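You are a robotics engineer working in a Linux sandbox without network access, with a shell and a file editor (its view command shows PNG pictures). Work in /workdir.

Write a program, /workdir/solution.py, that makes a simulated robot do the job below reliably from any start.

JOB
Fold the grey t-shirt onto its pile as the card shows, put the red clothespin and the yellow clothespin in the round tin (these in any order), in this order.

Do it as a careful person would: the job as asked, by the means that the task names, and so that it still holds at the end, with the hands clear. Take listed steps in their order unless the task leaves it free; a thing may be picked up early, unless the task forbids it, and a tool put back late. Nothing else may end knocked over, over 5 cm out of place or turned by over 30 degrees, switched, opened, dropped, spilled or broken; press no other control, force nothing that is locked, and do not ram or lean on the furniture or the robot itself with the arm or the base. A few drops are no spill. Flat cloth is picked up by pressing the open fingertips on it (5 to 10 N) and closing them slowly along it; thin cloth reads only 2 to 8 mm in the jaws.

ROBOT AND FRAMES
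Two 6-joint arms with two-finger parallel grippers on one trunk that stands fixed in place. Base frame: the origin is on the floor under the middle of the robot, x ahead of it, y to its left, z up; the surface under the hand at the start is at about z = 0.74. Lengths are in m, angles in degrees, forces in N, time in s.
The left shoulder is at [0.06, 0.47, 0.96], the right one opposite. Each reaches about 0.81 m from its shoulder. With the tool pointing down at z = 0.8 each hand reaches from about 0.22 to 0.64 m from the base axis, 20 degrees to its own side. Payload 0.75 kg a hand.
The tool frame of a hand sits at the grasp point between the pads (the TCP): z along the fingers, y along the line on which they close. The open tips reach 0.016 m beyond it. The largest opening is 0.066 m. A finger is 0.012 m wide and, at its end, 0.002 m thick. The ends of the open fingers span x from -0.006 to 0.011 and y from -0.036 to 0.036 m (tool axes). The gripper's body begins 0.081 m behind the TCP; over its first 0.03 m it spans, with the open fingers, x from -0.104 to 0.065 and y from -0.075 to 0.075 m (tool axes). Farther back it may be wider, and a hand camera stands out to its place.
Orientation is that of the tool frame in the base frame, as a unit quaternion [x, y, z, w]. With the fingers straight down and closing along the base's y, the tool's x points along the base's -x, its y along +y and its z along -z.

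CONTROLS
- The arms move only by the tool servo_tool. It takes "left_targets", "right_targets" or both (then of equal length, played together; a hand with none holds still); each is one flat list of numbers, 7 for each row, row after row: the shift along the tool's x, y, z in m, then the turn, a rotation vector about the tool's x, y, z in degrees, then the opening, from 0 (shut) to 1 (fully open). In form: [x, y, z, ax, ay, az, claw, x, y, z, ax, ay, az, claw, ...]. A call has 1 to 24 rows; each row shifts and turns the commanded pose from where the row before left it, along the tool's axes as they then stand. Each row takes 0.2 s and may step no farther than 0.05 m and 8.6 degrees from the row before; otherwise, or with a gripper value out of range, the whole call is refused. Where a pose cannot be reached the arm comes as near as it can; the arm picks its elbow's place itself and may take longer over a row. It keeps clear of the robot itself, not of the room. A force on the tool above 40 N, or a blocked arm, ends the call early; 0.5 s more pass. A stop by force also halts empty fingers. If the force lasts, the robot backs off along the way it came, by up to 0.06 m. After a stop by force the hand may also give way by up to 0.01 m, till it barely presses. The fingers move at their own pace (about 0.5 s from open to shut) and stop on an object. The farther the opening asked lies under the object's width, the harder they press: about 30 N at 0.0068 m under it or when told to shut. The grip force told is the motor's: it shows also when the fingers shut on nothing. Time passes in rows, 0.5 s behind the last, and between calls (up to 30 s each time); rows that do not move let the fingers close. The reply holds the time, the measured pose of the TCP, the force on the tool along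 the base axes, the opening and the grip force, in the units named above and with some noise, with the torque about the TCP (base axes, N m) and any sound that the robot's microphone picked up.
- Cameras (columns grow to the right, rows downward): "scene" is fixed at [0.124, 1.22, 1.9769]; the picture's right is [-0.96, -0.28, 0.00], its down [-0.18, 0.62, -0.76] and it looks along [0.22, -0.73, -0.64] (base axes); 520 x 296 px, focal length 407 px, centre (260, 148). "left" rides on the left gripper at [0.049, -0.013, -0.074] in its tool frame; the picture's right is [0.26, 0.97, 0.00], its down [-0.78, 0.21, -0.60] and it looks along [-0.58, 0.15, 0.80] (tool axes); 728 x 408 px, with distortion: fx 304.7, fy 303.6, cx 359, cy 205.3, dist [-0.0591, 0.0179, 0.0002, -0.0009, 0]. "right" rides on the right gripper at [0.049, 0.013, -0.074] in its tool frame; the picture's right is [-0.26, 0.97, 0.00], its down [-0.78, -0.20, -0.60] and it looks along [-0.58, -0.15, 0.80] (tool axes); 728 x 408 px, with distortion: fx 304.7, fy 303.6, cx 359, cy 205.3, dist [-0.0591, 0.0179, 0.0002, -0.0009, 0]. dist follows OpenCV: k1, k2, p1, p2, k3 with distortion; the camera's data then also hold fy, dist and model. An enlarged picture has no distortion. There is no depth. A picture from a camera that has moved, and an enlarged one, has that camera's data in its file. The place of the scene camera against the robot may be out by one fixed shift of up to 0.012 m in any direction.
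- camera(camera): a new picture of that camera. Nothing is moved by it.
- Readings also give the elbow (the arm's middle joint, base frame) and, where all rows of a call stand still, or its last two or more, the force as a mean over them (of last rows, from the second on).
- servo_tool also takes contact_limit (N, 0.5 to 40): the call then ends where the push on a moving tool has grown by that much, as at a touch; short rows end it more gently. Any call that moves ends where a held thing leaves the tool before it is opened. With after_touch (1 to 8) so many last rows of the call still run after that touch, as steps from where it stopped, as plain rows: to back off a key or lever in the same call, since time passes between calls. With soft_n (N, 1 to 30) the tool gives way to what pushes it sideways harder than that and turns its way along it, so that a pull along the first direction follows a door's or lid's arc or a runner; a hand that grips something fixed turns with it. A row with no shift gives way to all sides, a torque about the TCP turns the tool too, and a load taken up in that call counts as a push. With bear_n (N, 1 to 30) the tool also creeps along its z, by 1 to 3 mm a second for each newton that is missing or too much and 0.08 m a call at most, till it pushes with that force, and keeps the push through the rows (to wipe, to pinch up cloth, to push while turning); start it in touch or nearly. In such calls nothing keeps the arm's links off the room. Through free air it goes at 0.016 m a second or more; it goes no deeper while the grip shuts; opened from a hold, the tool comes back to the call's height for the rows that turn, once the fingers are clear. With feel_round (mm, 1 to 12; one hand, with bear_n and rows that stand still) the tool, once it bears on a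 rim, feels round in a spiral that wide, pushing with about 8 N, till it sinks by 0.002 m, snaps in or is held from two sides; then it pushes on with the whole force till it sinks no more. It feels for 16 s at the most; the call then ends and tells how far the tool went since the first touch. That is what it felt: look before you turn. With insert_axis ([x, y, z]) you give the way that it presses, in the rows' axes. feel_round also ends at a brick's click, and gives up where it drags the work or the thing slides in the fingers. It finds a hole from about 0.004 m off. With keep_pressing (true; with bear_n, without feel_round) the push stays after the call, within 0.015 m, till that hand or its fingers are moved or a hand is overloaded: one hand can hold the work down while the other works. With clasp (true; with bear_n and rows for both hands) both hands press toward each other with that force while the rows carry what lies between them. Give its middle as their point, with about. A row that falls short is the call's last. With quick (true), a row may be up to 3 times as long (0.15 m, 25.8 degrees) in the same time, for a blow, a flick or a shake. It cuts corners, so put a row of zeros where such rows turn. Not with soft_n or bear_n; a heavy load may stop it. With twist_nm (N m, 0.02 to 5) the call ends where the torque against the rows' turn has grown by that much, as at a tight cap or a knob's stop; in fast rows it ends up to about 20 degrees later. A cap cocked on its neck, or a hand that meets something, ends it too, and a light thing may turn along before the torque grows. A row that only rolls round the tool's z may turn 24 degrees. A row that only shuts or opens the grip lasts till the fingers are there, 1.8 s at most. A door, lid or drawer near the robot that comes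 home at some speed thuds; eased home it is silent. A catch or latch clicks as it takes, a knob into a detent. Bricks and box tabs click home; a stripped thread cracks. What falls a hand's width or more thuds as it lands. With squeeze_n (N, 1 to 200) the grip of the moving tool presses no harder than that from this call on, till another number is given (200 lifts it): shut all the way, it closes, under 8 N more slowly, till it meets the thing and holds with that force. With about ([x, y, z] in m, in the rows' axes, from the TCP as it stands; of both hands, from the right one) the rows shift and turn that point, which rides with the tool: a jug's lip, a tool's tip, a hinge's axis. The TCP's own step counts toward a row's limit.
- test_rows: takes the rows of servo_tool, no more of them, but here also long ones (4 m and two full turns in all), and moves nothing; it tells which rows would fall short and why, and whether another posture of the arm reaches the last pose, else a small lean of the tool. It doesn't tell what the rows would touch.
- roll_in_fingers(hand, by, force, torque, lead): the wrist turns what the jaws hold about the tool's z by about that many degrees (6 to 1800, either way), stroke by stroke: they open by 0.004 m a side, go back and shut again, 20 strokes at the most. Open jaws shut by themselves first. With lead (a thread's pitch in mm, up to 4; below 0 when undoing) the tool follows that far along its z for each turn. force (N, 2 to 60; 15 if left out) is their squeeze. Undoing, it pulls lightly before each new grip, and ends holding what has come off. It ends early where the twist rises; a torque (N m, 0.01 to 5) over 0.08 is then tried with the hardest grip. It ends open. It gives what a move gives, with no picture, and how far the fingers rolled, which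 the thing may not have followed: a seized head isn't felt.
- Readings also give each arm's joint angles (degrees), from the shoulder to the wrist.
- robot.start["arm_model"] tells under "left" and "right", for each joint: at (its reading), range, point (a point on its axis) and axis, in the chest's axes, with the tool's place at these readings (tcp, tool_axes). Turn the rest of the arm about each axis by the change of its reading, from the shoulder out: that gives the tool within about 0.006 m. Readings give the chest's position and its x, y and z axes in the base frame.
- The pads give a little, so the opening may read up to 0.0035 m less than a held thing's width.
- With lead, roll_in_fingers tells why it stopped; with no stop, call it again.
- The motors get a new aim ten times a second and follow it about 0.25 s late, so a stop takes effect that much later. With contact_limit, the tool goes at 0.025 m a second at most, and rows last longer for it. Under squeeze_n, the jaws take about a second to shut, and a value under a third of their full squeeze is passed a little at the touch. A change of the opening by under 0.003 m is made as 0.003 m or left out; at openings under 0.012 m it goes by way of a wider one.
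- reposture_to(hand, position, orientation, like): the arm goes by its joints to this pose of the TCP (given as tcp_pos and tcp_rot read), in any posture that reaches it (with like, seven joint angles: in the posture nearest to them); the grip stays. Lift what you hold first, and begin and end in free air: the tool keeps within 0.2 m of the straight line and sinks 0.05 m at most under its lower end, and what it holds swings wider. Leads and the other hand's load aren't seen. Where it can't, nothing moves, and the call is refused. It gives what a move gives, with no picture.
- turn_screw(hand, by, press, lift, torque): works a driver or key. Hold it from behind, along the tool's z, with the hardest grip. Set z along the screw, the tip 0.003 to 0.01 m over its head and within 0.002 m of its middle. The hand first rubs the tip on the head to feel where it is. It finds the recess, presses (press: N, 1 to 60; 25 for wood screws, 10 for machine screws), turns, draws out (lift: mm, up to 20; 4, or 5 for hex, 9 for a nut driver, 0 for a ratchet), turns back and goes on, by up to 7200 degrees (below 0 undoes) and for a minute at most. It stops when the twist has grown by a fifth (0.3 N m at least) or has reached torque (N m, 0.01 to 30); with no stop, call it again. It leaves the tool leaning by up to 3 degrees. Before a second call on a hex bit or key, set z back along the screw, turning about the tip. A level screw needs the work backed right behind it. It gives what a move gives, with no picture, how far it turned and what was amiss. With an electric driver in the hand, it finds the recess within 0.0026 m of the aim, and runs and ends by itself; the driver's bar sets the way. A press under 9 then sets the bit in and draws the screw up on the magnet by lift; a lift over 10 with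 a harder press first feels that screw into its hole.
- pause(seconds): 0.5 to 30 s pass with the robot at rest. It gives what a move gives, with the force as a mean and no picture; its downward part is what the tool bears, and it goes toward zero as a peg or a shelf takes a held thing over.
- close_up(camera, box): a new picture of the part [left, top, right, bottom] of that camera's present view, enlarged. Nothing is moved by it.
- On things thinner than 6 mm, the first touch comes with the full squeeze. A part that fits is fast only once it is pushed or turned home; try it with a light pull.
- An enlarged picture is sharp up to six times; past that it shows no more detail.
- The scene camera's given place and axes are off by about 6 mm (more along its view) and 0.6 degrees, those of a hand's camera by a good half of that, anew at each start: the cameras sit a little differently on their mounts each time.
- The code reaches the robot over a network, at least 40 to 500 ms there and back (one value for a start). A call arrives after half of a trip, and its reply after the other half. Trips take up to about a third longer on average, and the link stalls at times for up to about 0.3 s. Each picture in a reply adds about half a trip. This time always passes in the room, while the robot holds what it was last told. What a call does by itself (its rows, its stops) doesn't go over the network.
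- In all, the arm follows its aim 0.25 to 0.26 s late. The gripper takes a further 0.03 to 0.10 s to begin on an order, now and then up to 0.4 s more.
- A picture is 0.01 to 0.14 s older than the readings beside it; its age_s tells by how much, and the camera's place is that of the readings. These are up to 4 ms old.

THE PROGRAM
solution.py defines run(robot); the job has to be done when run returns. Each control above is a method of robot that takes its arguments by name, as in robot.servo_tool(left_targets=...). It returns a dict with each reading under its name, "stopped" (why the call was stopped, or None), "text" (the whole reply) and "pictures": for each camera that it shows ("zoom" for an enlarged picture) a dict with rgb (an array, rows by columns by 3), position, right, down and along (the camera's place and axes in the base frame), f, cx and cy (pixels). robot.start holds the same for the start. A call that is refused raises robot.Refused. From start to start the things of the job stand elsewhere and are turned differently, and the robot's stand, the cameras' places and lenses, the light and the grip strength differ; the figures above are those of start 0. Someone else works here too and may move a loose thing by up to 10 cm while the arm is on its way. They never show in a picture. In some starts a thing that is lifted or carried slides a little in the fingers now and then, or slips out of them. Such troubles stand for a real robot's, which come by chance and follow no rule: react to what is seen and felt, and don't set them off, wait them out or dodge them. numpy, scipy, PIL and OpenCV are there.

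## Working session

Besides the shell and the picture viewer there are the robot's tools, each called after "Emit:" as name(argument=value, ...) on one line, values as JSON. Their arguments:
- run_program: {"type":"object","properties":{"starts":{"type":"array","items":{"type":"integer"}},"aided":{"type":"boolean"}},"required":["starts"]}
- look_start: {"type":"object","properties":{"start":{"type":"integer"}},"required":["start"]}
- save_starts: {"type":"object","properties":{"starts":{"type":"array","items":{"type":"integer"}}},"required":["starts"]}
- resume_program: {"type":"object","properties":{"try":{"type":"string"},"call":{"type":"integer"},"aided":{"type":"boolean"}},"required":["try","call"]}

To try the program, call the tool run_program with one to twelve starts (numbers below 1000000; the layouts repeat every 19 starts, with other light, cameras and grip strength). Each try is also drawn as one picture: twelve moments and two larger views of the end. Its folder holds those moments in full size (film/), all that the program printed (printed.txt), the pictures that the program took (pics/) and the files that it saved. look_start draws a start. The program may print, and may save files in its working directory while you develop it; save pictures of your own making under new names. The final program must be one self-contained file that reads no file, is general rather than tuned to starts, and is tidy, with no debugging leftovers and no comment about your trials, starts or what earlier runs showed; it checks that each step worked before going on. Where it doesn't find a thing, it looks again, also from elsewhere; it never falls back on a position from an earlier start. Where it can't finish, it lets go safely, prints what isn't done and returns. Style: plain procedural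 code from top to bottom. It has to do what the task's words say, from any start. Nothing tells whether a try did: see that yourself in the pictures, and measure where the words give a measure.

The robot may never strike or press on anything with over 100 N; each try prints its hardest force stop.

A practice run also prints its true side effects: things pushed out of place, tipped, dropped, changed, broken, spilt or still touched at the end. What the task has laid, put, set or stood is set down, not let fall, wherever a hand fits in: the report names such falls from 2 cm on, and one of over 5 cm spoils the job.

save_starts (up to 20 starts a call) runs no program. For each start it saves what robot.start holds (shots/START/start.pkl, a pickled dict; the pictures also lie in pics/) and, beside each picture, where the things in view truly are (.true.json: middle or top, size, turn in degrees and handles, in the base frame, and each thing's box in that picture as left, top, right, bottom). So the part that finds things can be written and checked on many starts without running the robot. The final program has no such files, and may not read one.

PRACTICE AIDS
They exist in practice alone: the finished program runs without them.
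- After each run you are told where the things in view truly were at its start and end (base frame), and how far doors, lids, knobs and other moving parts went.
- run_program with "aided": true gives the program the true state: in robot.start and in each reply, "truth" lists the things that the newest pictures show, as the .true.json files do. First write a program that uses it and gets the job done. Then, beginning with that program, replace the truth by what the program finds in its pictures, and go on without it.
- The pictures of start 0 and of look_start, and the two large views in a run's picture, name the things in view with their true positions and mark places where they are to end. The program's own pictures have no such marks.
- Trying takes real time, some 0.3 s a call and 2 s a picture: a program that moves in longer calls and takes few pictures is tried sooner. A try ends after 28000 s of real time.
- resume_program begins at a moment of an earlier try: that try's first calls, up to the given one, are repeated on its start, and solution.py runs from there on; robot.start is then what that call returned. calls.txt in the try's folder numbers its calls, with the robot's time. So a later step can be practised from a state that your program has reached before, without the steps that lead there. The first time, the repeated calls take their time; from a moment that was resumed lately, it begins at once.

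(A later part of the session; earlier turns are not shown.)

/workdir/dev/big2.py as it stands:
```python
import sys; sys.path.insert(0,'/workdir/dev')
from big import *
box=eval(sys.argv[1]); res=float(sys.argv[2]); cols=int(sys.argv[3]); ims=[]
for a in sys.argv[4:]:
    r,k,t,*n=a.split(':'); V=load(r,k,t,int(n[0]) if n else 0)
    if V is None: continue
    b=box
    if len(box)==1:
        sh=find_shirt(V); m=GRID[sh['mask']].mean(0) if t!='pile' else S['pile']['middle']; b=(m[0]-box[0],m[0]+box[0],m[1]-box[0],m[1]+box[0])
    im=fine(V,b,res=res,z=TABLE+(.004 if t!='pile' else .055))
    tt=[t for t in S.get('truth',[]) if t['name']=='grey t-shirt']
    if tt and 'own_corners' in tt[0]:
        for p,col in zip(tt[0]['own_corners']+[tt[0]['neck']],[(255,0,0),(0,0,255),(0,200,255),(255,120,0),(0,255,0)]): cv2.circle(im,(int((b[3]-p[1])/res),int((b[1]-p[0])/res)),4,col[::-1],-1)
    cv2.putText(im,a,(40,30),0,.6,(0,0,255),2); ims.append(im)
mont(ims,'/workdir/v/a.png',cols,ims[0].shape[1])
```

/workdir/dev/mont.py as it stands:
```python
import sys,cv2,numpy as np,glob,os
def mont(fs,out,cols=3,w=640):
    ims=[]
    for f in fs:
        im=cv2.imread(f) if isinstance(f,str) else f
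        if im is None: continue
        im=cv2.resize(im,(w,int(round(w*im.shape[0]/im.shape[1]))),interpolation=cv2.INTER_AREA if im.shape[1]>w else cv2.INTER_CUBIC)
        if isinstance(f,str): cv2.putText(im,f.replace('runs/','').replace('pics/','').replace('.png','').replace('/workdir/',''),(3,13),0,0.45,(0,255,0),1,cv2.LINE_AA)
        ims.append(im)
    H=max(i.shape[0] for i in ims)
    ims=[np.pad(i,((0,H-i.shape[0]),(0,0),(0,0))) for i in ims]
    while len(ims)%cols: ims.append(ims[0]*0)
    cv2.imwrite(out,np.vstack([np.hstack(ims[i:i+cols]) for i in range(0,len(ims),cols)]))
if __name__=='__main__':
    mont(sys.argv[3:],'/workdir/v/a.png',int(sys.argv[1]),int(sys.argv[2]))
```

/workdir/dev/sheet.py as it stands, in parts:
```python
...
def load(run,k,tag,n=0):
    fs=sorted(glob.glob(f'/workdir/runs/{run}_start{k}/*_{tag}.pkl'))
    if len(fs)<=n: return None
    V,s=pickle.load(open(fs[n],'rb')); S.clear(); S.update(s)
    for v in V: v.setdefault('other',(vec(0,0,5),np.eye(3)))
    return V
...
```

View /workdir/v/a.png

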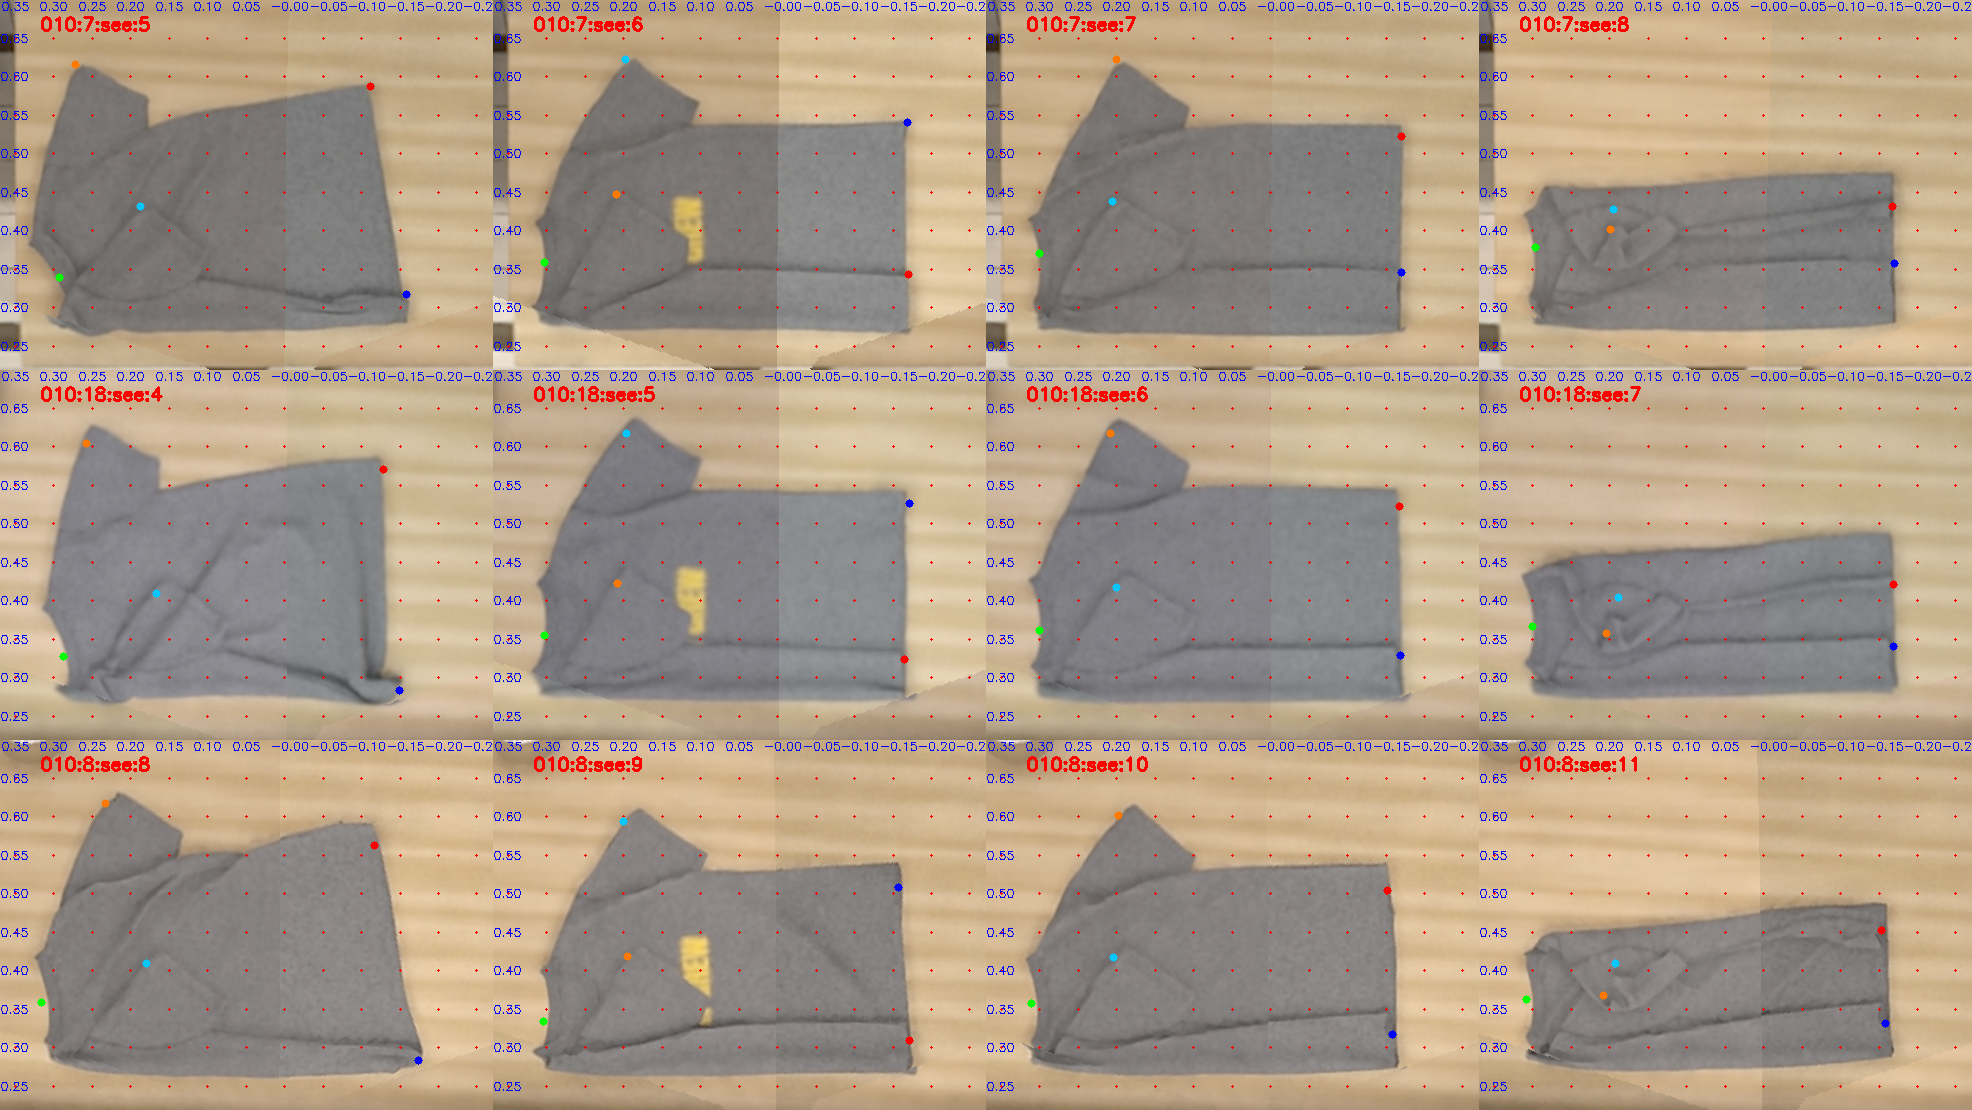

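```bash
cd /workdir && python dev/big2.py "(0.22,0.58,-0.2,0.36)" 0.0012 4 010:7:see:9 010:7:see:10 010:18:see:8 010:18:see:9 010:8:see:12 010:8:see:13 010:6:see:13 010:6:see:14 010:4:see:18 010:4:see:19 010:6:see:12 010:4:see:17; cp v/a.png v/b.png; python dev/big2.py "(0.24,)" 0.0011 4 010:7:pile 010:18:pile 010:8:pile 010:6:pile
```

```text
(no output)
```

View /workdir/v/b.png

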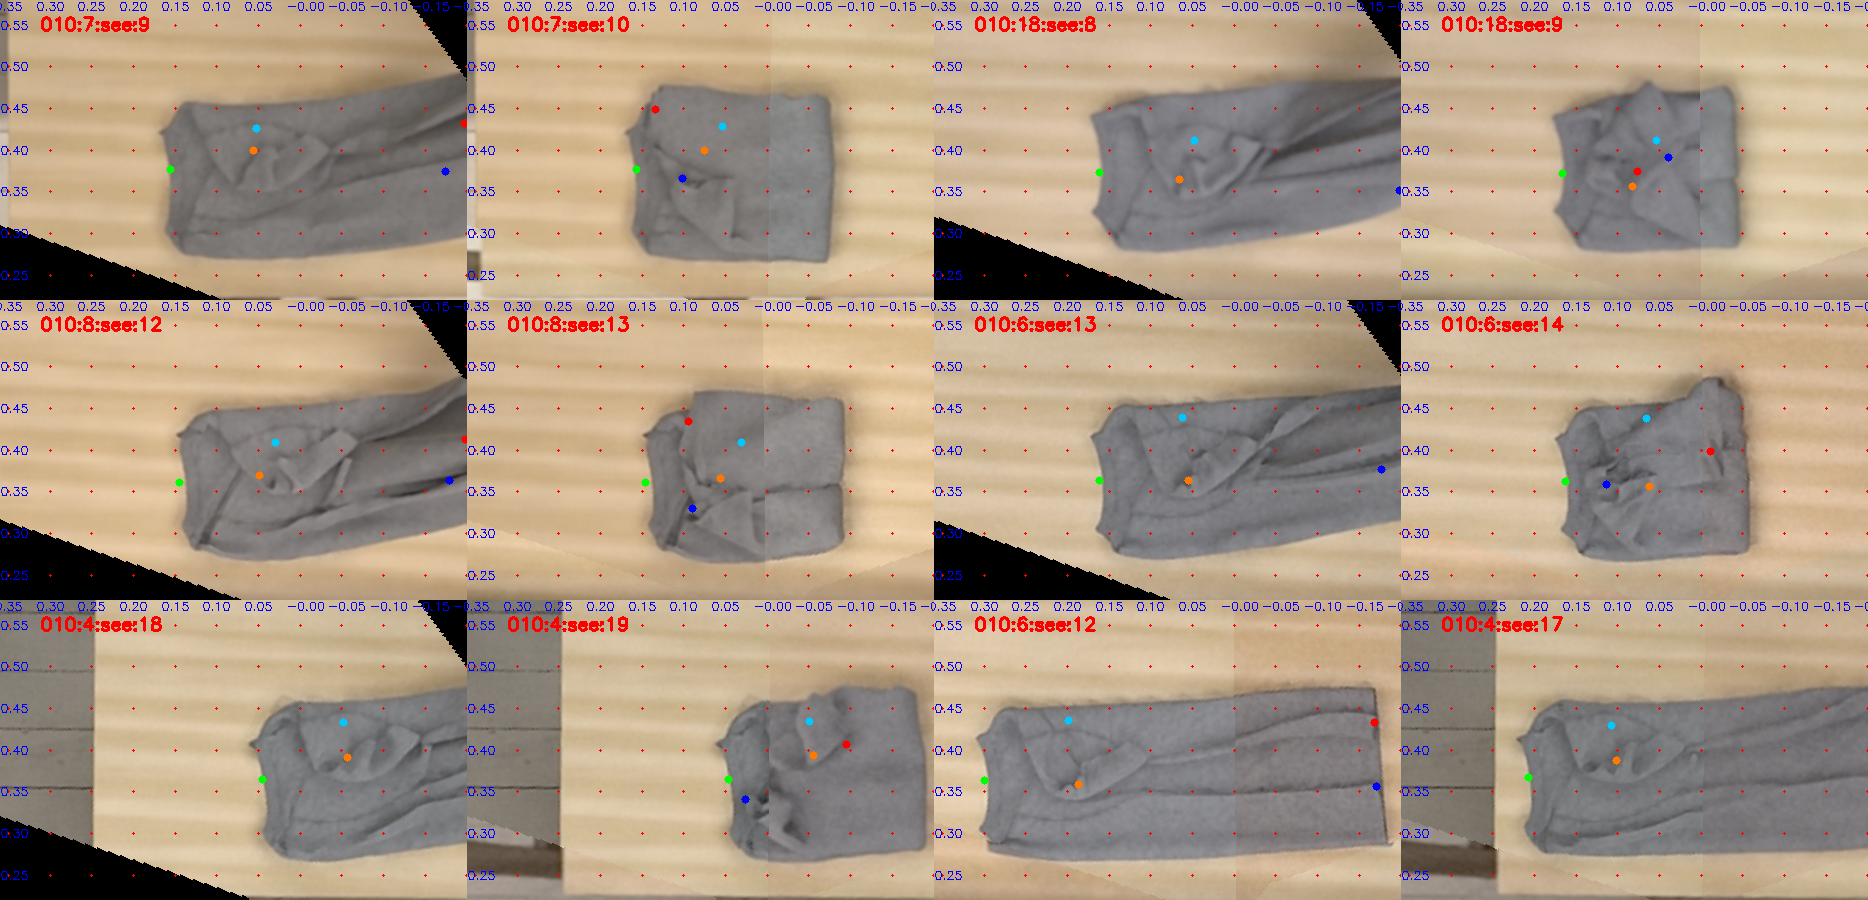

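View /workdir/v/a.png

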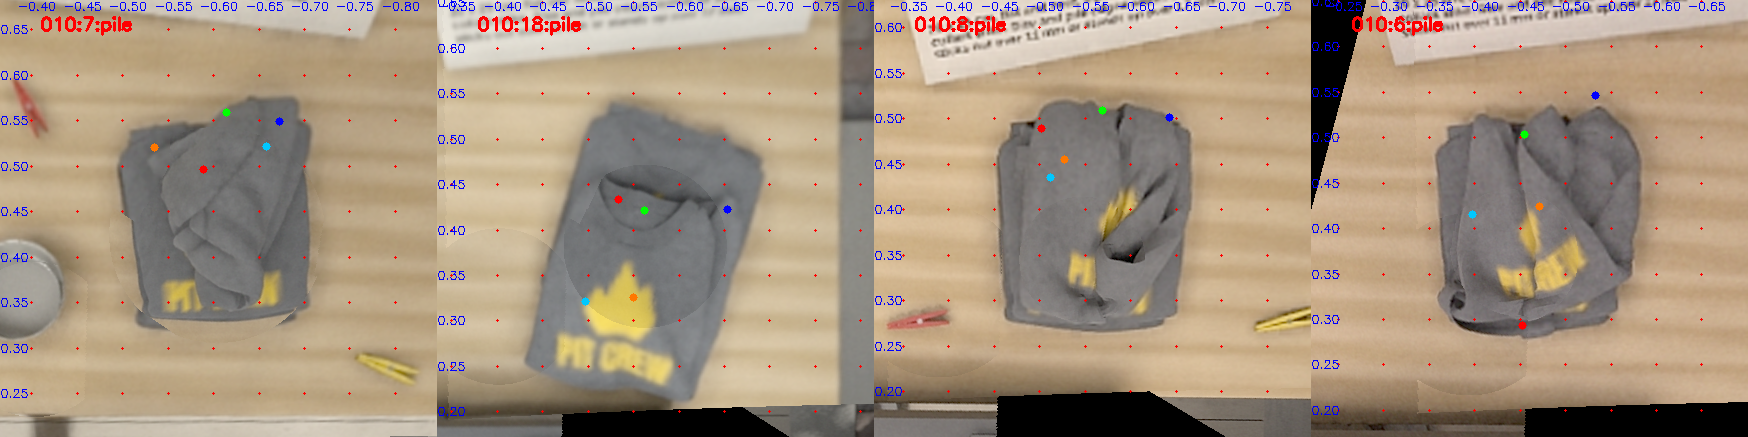

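```bash
cd /workdir && f=""; for k in 18 7 8 6; do f="$f $(ls runs/010_start$k/*.jpg | tail -8 | tr '\n' ' ')"; done; echo $f | tr ' ' '\n' | head -8; python dev/mont.py 8 250 $f; for k in 18 7 8 6 4; do echo == $k; grep -A14 "> fold_hem" runs/010_start$k/notes.txt | cut -c1-260; done
```

```text
runs/010_start18/130_release.jpg
runs/010_start18/136_flat.jpg
runs/010_start18/142_hang.jpg
runs/010_start18/146_release.jpg
runs/010_start18/151_flat.jpg
runs/010_start18/156_hang.jpg
runs/010_start18/159_release.jpg
runs/010_start18/168_pile.jpg
== 18
#136 t=293 real=2193 > fold_hem
#136 t=293 real=2193 > box_of
#136 t=293 real=2193 < box_of {'middle': array([0.3789, 0.0702]), 'up': array([-0.0291,  0.9996]), 'length': np.float64(0.48055348997970915), 'width': np.float64(0.20725191713887703), 'full': np.float64(0.9152610263538059)}
#139 t=305 real=2241 STOP servo_tool stopped in row 8 (right hand): the held thing left the tool; the commanded pose is now the measured one t: 304.7 left_tcp_pos: [0.2339, 0.2247, 1.3581] left_tcp_rot: [-0.319, 0.867, -0.337, -0.183] left_force: [0.7, -0.3, 1
#140 t=311 real=2329 pinch (0.9, 6.0, 0.0) real 136 [('right', array([ 0.3853, -0.1497]), -178, 'lean', 3, 'op', 0.0042, 33.3, 'tips', array([ 0.3841, -0.1509,  0.763 ]))]
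#144 t=315 real=2380 see {'centre': [0.37, -0.029, 0.809], 'corners': [[0.37, -0.226, 0.943], [0.405, -0.206, 0.91], [0.431, 0.174, 0.745], [0.269, 0.139, 0.762]], 'top_z': 0.999, 'own_corners': [[0.392, -0.204, 0.977], [0.352, -0.198, 0.877], [0.411, 0.047, 0
#146 t=319 real=2436 release at [array([0.374 , 0.1226, 0.7732])] [0.0042]
#147 t=322 real=2470 < fold_hem True
#150 t=328 real=2483 see {'centre': [0.368, 0.046, 0.757], 'corners': [[0.272, -0.048, 0.761], [0.452, -0.046, 0.761], [0.429, 0.18, 0.746], [0.269, 0.147, 0.759]], 'top_z': 0.804, 'own_corners': [[0.374, 0.076, 0.793], [0.391, 0.039, 0.786], [0.412, 0.054, 0.
#151 t=328 real=2485 > put_on_pile
#151 t=328 real=2485 > box_of
#151 t=328 real=2485 < box_of {'middle': array([0.379 , 0.0666]), 'up': array([-0.0303,  0.9995]), 'length': np.float64(0.217960555894829), 'width': np.float64(0.20178616158398766), 'full': np.float64(0.8814631359673735)}
#153 t=342 real=2715 pinch (0.75, 6.0, 0.003) real 231 [('right', array([ 0.3816, -0.0214]), 92, 'lean', 1, 'op', 0.0082, 8.3, 'tips', array([ 0.3766, -0.0254,  0.7608]))]
#158 t=356 real=2926 STOP servo_tool None t: 356.1 left_tcp_pos: [0.2341, 0.2247, 1.3577] left_tcp_rot: [-0.32, 0.866, -0.337, -0.183] left_force: [1.1, -0.1, 2.0] left_wrist_torque: [0.04, 0.03, -0.02]  joints allow a turn about the tool's z of: [150.0, -10.0
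#159 t=356 real=2932 release at [array([ 0.2768, -0.5303,  0.8774])] [0.0071]
== 7
#173 t=387 real=2588 > fold_hem
#173 t=387 real=2588 > box_of
#173 t=387 real=2588 < box_of {'middle': array([0.3693, 0.0687]), 'up': array([-0.0303,  0.9995]), 'length': np.float64(0.47535755573872923), 'width': np.float64(0.20027170570202268), 'full': np.float64(0.9421362636383)}
#175 t=401 real=2730 pinch (0.6, 6.0, 0.0) real 141 [('right', array([ 0.3758, -0.1472]), 92, 'lean', 1, 'op', 0.0026, 33.1, 'tips', array([ 0.3712, -0.1504,  0.7598]))]
#179 t=404 real=2765 see {'centre': [0.378, -0.033, 0.808], 'corners': [[0.311, -0.174, 0.895], [0.441, -0.195, 0.983], [0.46, 0.143, 0.749], [0.284, 0.146, 0.76]], 'top_z': 0.996, 'own_corners': [[0.432, -0.197, 0.978], [0.374, -0.175, 0.987], [0.426, 0.052, 
#181 t=408 real=2803 release at [array([0.3665, 0.1044, 0.7679])] [0.0026]
#182 t=410 real=2824 < fold_hem True
#185 t=414 real=2836 see {'centre': [0.378, 0.03, 0.754], 'corners': [[0.46, -0.081, 0.757], [0.48, 0.129, 0.758], [0.284, 0.148, 0.759], [0.271, -0.074, 0.749]], 'top_z': 0.789, 'own_corners': [[0.449, 0.134, 0.757], [0.366, 0.102, 0.782], [0.428, 0.054, 0.75
#186 t=414 real=2837 > put_on_pile
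#186 t=414 real=2837 > box_of
#186 t=414 real=2837 < box_of {'middle': array([0.3714, 0.0442]), 'up': array([0.0139, 0.9999]), 'length': np.float64(0.24494859723059975), 'width': np.float64(0.20817436823807467), 'full': np.float64(0.9182613011827866)}
#188 t=427 real=2953 pinch (0.75, 6.0, 0.003) real 116 [('right', array([ 0.3698, -0.0698]), 89, 'lean', 1, 'op', 0.0032, 32.9, 'tips', array([ 0.3647, -0.0729,  0.7588]))]
#196 t=448 real=3265 release at [array([ 0.3469, -0.6176,  0.7982])] [0.0032]
#197 t=450 real=3289 < put_on_pile True
#204 t=465 real=3312 pile {'centre': [0.463, -0.62, 0.811], 'corners': [[0.549, -0.711, 0.791], [0.589, -0.645, 0.78], [0.353, -0.587, 0.805], [0.349, -0.636, 0.794]], 'top_z': 0.858, 'own_corners': [[0.496, -0.589, 0.783], [0.549, -0.673, 0.789], [0.522, -0.6
== 8
#181 t=396 real=2814 > fold_hem
#181 t=396 real=2814 > box_of
#181 t=396 real=2814 < box_of {'middle': array([0.373 , 0.0734]), 'up': array([-0.0499,  0.9988]), 'length': np.float64(0.4729092500044101), 'width': np.float64(0.20524360350403142), 'full': np.float64(0.9185919384367783)}
#183 t=406 real=2849 pinch (0.9, 6.0, 0.0) real 35 [('right', array([ 0.3838, -0.1423]), 93, 'lean', 1, 'op', 0.003, 32.3, 'tips', array([ 0.3799, -0.1455,  0.7609]))]
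#187 t=409 real=2896 see {'centre': [0.369, -0.043, 0.811], 'corners': [[0.319, -0.194, 0.925], [0.453, -0.187, 0.914], [0.411, 0.156, 0.742], [0.272, 0.131, 0.758]], 'top_z': 1.004, 'own_corners': [[0.413, -0.199, 0.959], [0.363, -0.179, 0.987], [0.409, 0.029
#189 t=412 real=2936 release at [array([0.3631, 0.0823, 0.7692])] [0.003]
#190 t=415 real=2957 < fold_hem True
#193 t=418 real=2964 see {'centre': [0.363, 0.011, 0.756], 'corners': [[0.28, -0.091, 0.778], [0.446, -0.092, 0.773], [0.427, 0.14, 0.743], [0.276, 0.137, 0.751]], 'top_z': 0.795, 'own_corners': [[0.434, 0.094, 0.758], [0.33, 0.09, 0.772], [0.409, 0.031, 0.754
#194 t=418 real=2965 > put_on_pile
#194 t=418 real=2965 > box_of
#194 t=418 real=2965 < box_of {'middle': array([0.369, 0.026]), 'up': array([0., 1.]), 'length': np.float64(0.236), 'width': np.float64(0.20599999999999996), 'full': np.float64(0.8899127794899457)}
#196 t=426 real=3001 STOP servo_tool stopped in row 8 (right hand): the held thing left the tool; the commanded pose is now the measured one t: 425.9 left_tcp_pos: [0.2392, 0.2271, 1.3549] left_tcp_rot: [-0.35, 0.859, -0.33, -0.175] left_force: [-1.1, 0.6, -2.
#197 t=432 real=3093 pinch (0.75, 6.0, 0.003) real 128 [('right', array([ 0.369, -0.08 ]), 90, 'lean', 2, 'op', 0.0046, 31.8, 'tips', array([ 0.3676, -0.0784,  0.7642]))]
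#203 t=445 real=3239 release at [array([ 0.2961, -0.5574,  0.7951])] [0.0046]
#204 t=447 real=3260 < put_on_pile True
== 6
#164 t=383 real=3390 > fold_hem
#164 t=383 real=3390 > box_of
#164 t=383 real=3390 < box_of {'middle': array([0.3659, 0.0642]), 'up': array([-0.0658,  0.9978]), 'length': np.float64(0.48268820432904525), 'width': np.float64(0.19539991647235988), 'full': np.float64(0.9437514258588047)}
#167 t=395 real=3431 pinch (0.9, 6.0, 0.0) real 41 [('right', array([ 0.3804, -0.1553]), -176, 'lean', 1, 'op', 0.0039, 25.0, 'tips', array([ 0.3757, -0.1574,  0.7593]))]
#171 t=398 real=3467 see {'centre': [0.373, -0.029, 0.809], 'corners': [[0.367, -0.245, 0.851], [0.401, -0.22, 0.89], [0.438, 0.154, 0.751], [0.274, 0.145, 0.76]], 'top_z': 0.998, 'own_corners': [[0.36, -0.237, 0.855], [0.377, -0.177, 0.982], [0.439, 0.062, 0.
#173 t=402 real=3503 release at [array([0.3613, 0.1214, 0.7734])] [0.0039]
#174 t=409 real=3572 < fold_hem True
#177 t=414 real=3582 see {'centre': [0.369, 0.042, 0.756], 'corners': [[0.277, -0.056, 0.759], [0.463, -0.047, 0.762], [0.435, 0.158, 0.752], [0.272, 0.148, 0.758]], 'top_z': 0.799, 'own_corners': [[0.398, -0.011, 0.789], [0.359, 0.113, 0.775], [0.438, 0.066, 
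#178 t=414 real=3583 > put_on_pile
#178 t=414 real=3583 > box_of
#178 t=414 real=3583 < box_of {'middle': array([0.3743, 0.0574]), 'up': array([-0.0753,  0.9972]), 'length': np.float64(0.22351527928271575), 'width': np.float64(0.21271580194203765), 'full': np.float64(0.8566157660636863)}
#180 t=423 real=3659 pinch (0.75, 6.0, 0.003) real 76 [('right', array([ 0.3812, -0.0344]), 94, 'lean', 1, 'op', 0.0074, 16.1, 'tips', array([ 0.3754, -0.0364,  0.76  ]))]
#186 t=436 real=3821 release at [array([ 0.3167, -0.4637,  0.7974])] [0.0074]
#187 t=438 real=3846 < put_on_pile True
#194 t=455 real=3870 pile {'centre': [0.399, -0.461, 0.801], 'corners': [[0.524, -0.567, 0.77], [0.525, -0.398, 0.8], [0.313, -0.365, 0.798], [0.288, -0.484, 0.787]], 'top_z': 0.846, 'own_corners': [[0.293, -0.453, 0.771], [0.546, -0.533, 0.778], [0.416, -0.39
== 4
#221 t=524 real=3979 > fold_hem
#221 t=524 real=3979 > box_of
#221 t=524 real=3979 < box_of {'middle': array([ 0.371 , -0.0223]), 'up': array([-0.0456,  0.999 ]), 'length': np.float64(0.47257309032516004), 'width': np.float64(0.19459906275523603), 'full': np.float64(0.9370799615254026)}
#223 t=534 real=4020 pinch (0.9, 6.0, 0.0) real 41 [('right', array([ 0.3809, -0.2381]), 93, 'lean', 1, 'op', 0.0041, 32.5, 'tips', array([ 0.3755, -0.2385,  0.7651]))]
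#227 t=537 real=4050 see {'centre': [0.382, -0.135, 0.815], 'corners': [[0.324, -0.282, 0.945], [0.445, -0.295, 0.913], [0.444, 0.041, 0.75], [0.276, 0.029, 0.763]], 'top_z': 1.017, 'own_corners': [[0.423, -0.3, 0.896], [0.367, -0.271, 0.999], [0.433, -0.052, 
#229 t=540 real=4084 release at [array([ 0.3621, -0.0107,  0.7718])] [0.0044]
#230 t=542 real=4104 < fold_hem True
#233 t=546 real=4122 see {'centre': [0.377, -0.081, 0.756], 'corners': [[0.286, -0.188, 0.758], [0.47, -0.179, 0.763], [0.444, 0.041, 0.75], [0.276, 0.029, 0.762]], 'top_z': 0.806, 'own_corners': [[0.407, -0.095, 0.776], [0.341, 0.026, 0.775], [0.434, -0.051, 
#234 t=546 real=4124 > put_on_pile
#234 t=546 real=4124 > box_of
#234 t=546 real=4124 < box_of {'middle': array([ 0.3706, -0.07  ]), 'up': array([-0.124 ,  0.9923]), 'length': np.float64(0.2413715812385676), 'width': np.float64(0.20416118565800845), 'full': np.float64(0.8980753431048308)}
#236 t=560 real=4542 pinch (0.75, 6.0, 0.003) real 419 [('right', array([ 0.3828, -0.1673]), 97, 'lean', 1, 'op', 0.0034, 33.1, 'tips', array([ 0.3773, -0.1686,  0.7669]))]
#240 t=572 real=4835 Traceback (most recent call last):
  File "solution.py", line 1382, in run
    variant(startno()); _run(robot)
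```

View /workdir/v/a.png

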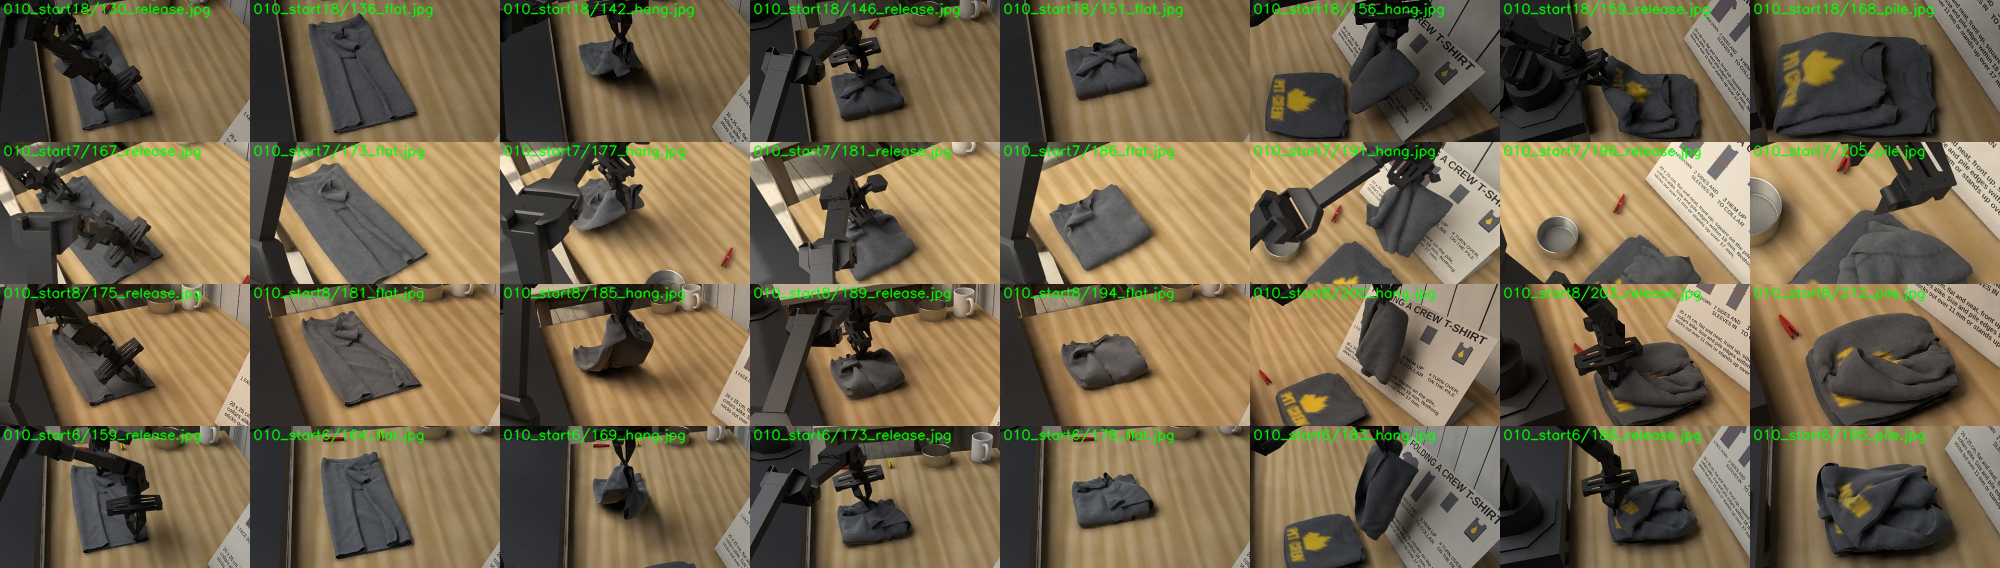

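```bash
cd /workdir && python dev/mont.py 4 500 runs/010_start18/{151_flat,156_hang,159_release,168_pile}.jpg runs/010_start7/{186_flat,191_hang,196_release,205_pile}.jpg runs/010_start8/{194_flat,200_hang,203_release,212_pile}.jpg  runs/010_start6/{178_flat,183_hang,186_release,195_pile}.jpg; grep -A12 "> put_on_pile" runs/010_start18/notes.txt | cut -c1-700; python - <<'E'
import pickle
L=pickle.load(open('/workdir/runs/010_start18/log.pkl','rb'))
for i in range(151,162):
    n,a,r,t=L[i]
    print(i+1,n,len(a.get('right_targets',[]))//7,r.get('t'),r.get('right_tcp_pos'),r.get('right_joint angles'),round(t))
print(L[157][2]['text'][-900:])
E
```

```text
#151 t=328 real=2485 > put_on_pile
#151 t=328 real=2485 > box_of
#151 t=328 real=2485 < box_of {'middle': array([0.379 , 0.0666]), 'up': array([-0.0303,  0.9995]), 'length': np.float64(0.217960555894829), 'width': np.float64(0.20178616158398766), 'full': np.float64(0.8814631359673735)}
#153 t=342 real=2715 pinch (0.75, 6.0, 0.003) real 231 [('right', array([ 0.3816, -0.0214]), 92, 'lean', 1, 'op', 0.0082, 8.3, 'tips', array([ 0.3766, -0.0254,  0.7608]))]
#158 t=356 real=2926 STOP servo_tool None t: 356.1 left_tcp_pos: [0.2341, 0.2247, 1.3577] left_tcp_rot: [-0.32, 0.866, -0.337, -0.183] left_force: [1.1, -0.1, 2.0] left_wrist_torque: [0.04, 0.03, -0.02]  joints allow a turn about the tool's z of: [150.0, -10.0] chest position: [0.0001, 0.0002, 0.9601] chest axes: [[1.0, 0.0, 0.0], [0.0, 1.0, 0.0], [0.0, 0.0, 1.0]] stops so far: 1, the hardest at 40 N
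#159 t=356 real=2932 release at [array([ 0.2768, -0.5303,  0.8774])] [0.0071]
#160 t=358 real=2954 STOP servo_tool None t: 358.1 left_tcp_pos: [0.2341, 0.2247, 1.3577] left_tcp_rot: [-0.32, 0.866, -0.337, -0.183] left_force: [1.1, -0.9, 1.3] left_wrist_torque: [-0.01, 0.03, -0.02  joints allow a turn about the tool's z of: [150.0, -10.0] chest position: [0.0001, 0.0002, 0.9601] chest axes: [[1.0, 0.0, 0.0], [0.0, 1.0, 0.0], [0.0, 0.0, 1.0]] stops so far: 1, the hardest at 40 N
#160 t=358 real=2954 < put_on_pile True
#167 t=375 real=3003 pile {'centre': [0.308, -0.545, 0.783], 'corners': [[0.407, -0.673, 0.787], [0.44, -0.499, 0.783], [0.243, -0.43, 0.753], [0.2, -0.621, 0.767]], 'top_z': 0.82, 'own_corners': [[0.434, -0.533, 0.787], [0.423, -0.653, 0.798], [0.321, -0.497, 0.795], [0.326, -0.55, 0.803]], 'lies_open': 0.25, 'neck': [0.422, -0.562, 0.815]}
#168 t=375 real=3004 < fold_shirt True
#168 t=375 real=3004 > bring
#178 t=394 real=3030 < bring True
#178 t=394 real=3030 > put_in_tin
152 servo_tool 16 333.0 [0.3843, -0.0325, 0.7816] [54.1, 53.1, 0.0, 58.7, -1.8, 70.9, 55.4] 9
153 servo_tool 12 341.6 [0.3754, -0.0377, 0.7734] [54.5, 53.1, 0.0, 60.5, -1.8, 70.8, 55.6] 222
154 servo_tool 17 345.8 [0.4468, -0.1754, 1.0711] [38.7, 12.0, 0.0, 74.6, -3.6, 74.2, 16.6] 63
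155 servo_tool 17 350.0 [0.576, -0.6285, 1.0729] [-17.0, 41.5, 0.0, 23.7, -0.4, 107.9, -86.6] 56
156 close_up 0 None None None 5
157 servo_tool 14 354.5 [0.283, -0.5298, 0.8588] [-13.9, -24.1, 0.0, 164.1, -9.3, 8.1, -77.7] 60
158 servo_tool 12 356.1 [0.2564, -0.5242, 0.8805] [-14.3, -38.8, 0.0, 166.1, -3.3, 20.5, -83.4] 26
159 close_up 0 None None None 6
160 servo_tool 7 358.1 [0.2549, -0.5247, 0.8796] [-14.3, -39.0, 0.0, 166.4, -4.2, 20.5, -82.1] 22
161 servo_tool 14 361.8 [0.2725, -0.4981, 1.1254] [-17.3, -46.4, 0.0, 120.1, 10.9, 76.1, 16.6] 33
162 servo_tool 13 365.2 [0.2862, -0.4778, 1.3269] [-21.3, -22.4, 0.0, 61.7, 24.0, 112.2, 91.6] 3
rot: [-0.32, 0.866, -0.337, -0.183]
left_force: [1.1, -0.1, 2.0]
left_wrist_torque: [0.04, 0.03, -0.02]
left_opening: 0.0659
left_grasp_force: 0.1
left_joint angles: [28.4, -4.8, 0.0, 43.3, 46.5, 113.5, 99.1]
left_elbow: [0.0901, 0.4539, 1.264]
right_tcp_pos: [0.2564, -0.5242, 0.8805]
right_tcp_rot: [-0.564, 0.777, -0.22, 0.17]
right_force: [7.1, -2.8, -2.1]
right_wrist_torque: [0.02, -0.29, -0.08]
right_opening: 0.0071
right_grasp_force: 5.0
right_joint angles: [-14.3, -38.8, 0.0, 166.1, -3.3, 20.5, -83.4]
right_elbow: [-0.077, -0.4351, 1.231]
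right hand out of reach, approached as far as the arm can: row 2 (row 2: the arm would meet the robot's body; short by 0.033 m and 0.0 degrees)
right joints allow a turn about the tool's z of: [150.0, -10.0]
chest position: [0.0001, 0.0002, 0.9601]
chest axes: [[1.0, 0.0, 0.0], [0.0, 1.0, 0.0], [0.0, 0.0, 1.0]]
stops so far: 1, the hardest at 40 N
```

View /workdir/v/a.png

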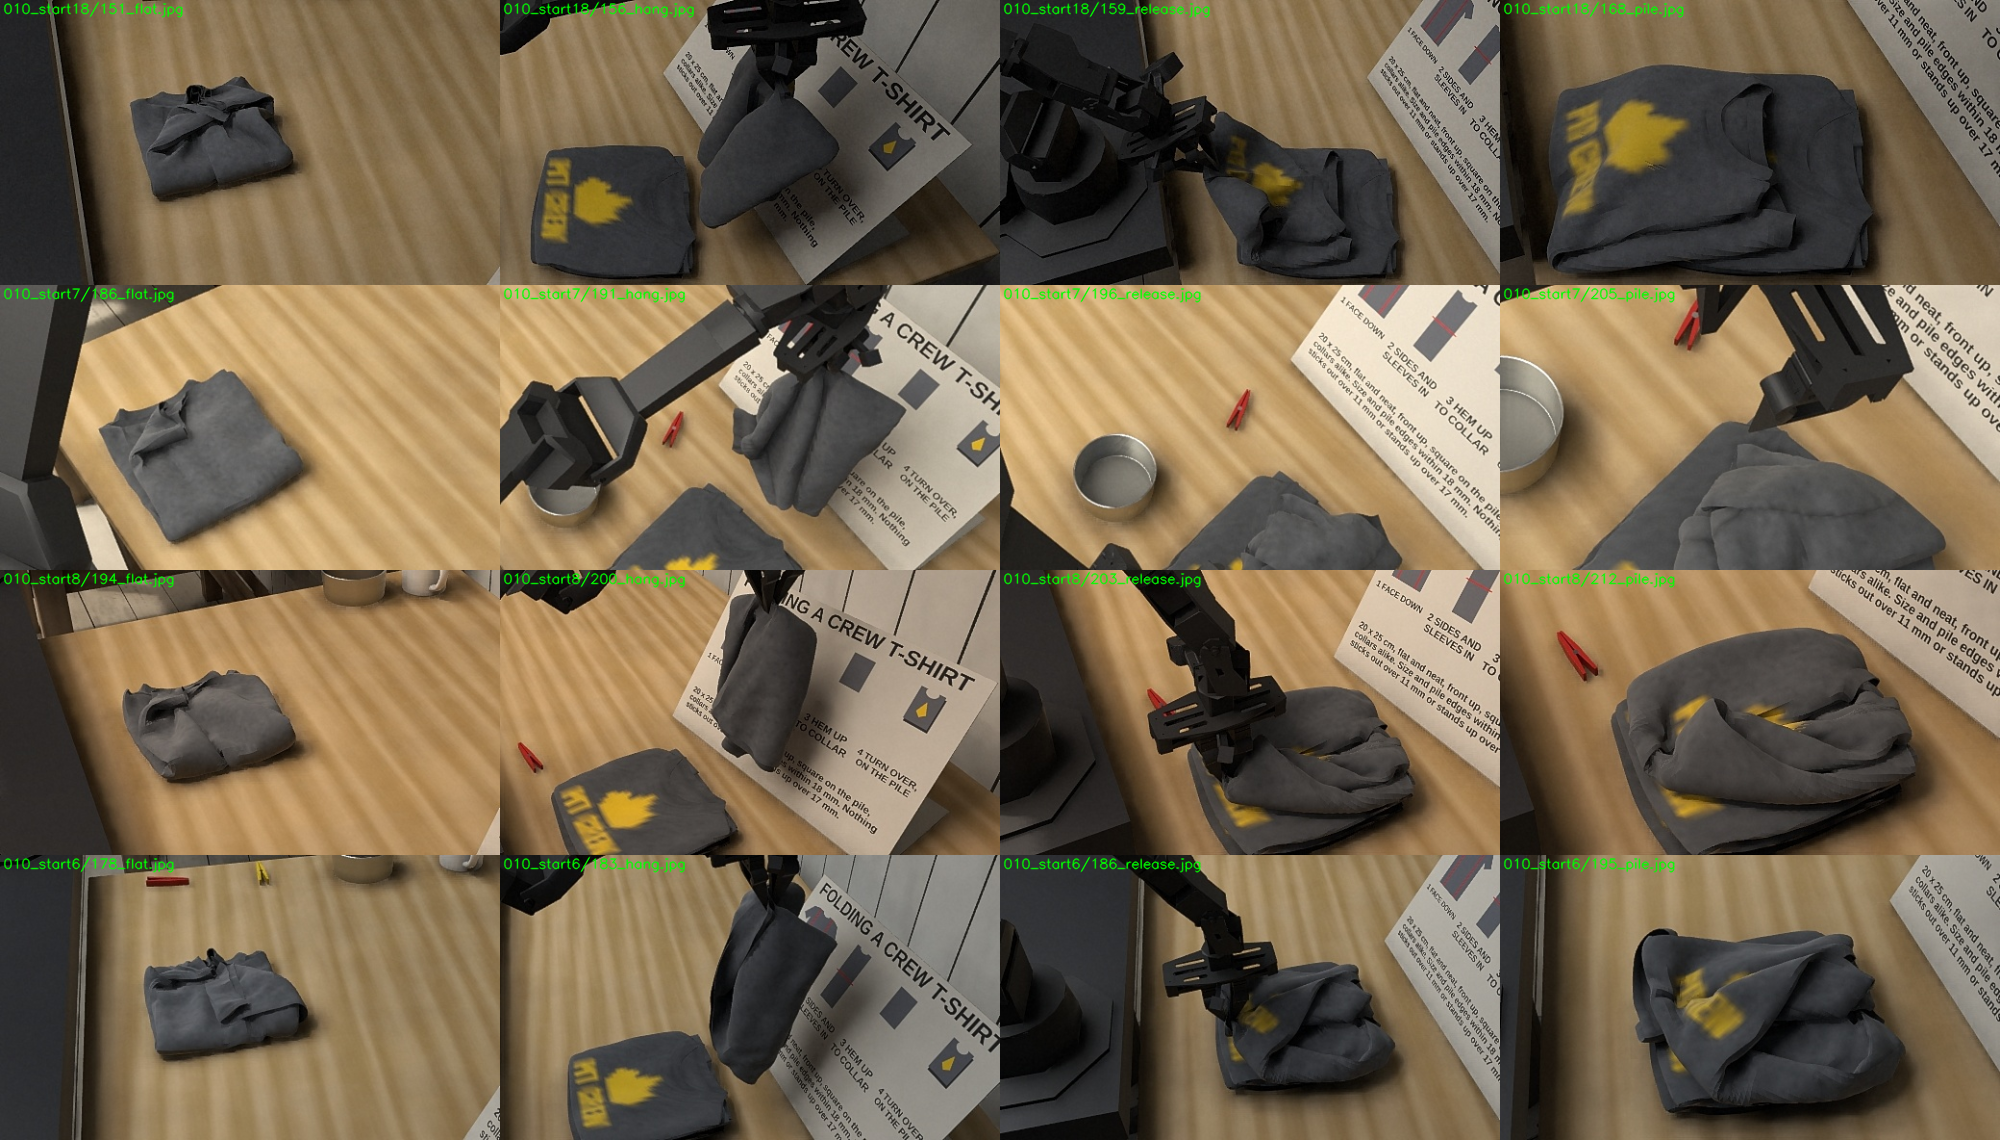

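```bash
cd /workdir && python dev/big2.py "(0.2,0.72,-0.30,0.38)" 0.0018 5 010:1:see:5 010:3:see:5 010:4:see:11 010:6:see:5 010:8:see:5 010:11:see:5 010:14:see:5 010:4:see:14 010:6:see:10 010:1:see:8 010:3:see:10 010:14:see:10 010:3:see:9 010:14:see:9 010:6:see:9 010:0:see:3 010:0:see:5 010:11:see:9 010:8:see:7 010:4:see:13; which gcc cc g++ clang
```

```text
which: no gcc in (/usr/local/sbin:/usr/local/bin:/usr/sbin:/usr/bin:/sbin:/bin)
which: no cc in (/usr/local/sbin:/usr/local/bin:/usr/sbin:/usr/bin:/sbin:/bin)
which: no g++ in (/usr/local/sbin:/usr/local/bin:/usr/sbin:/usr/bin:/sbin:/bin)
which: no clang in (/usr/local/sbin:/usr/local/bin:/usr/sbin:/usr/bin:/sbin:/bin)
```

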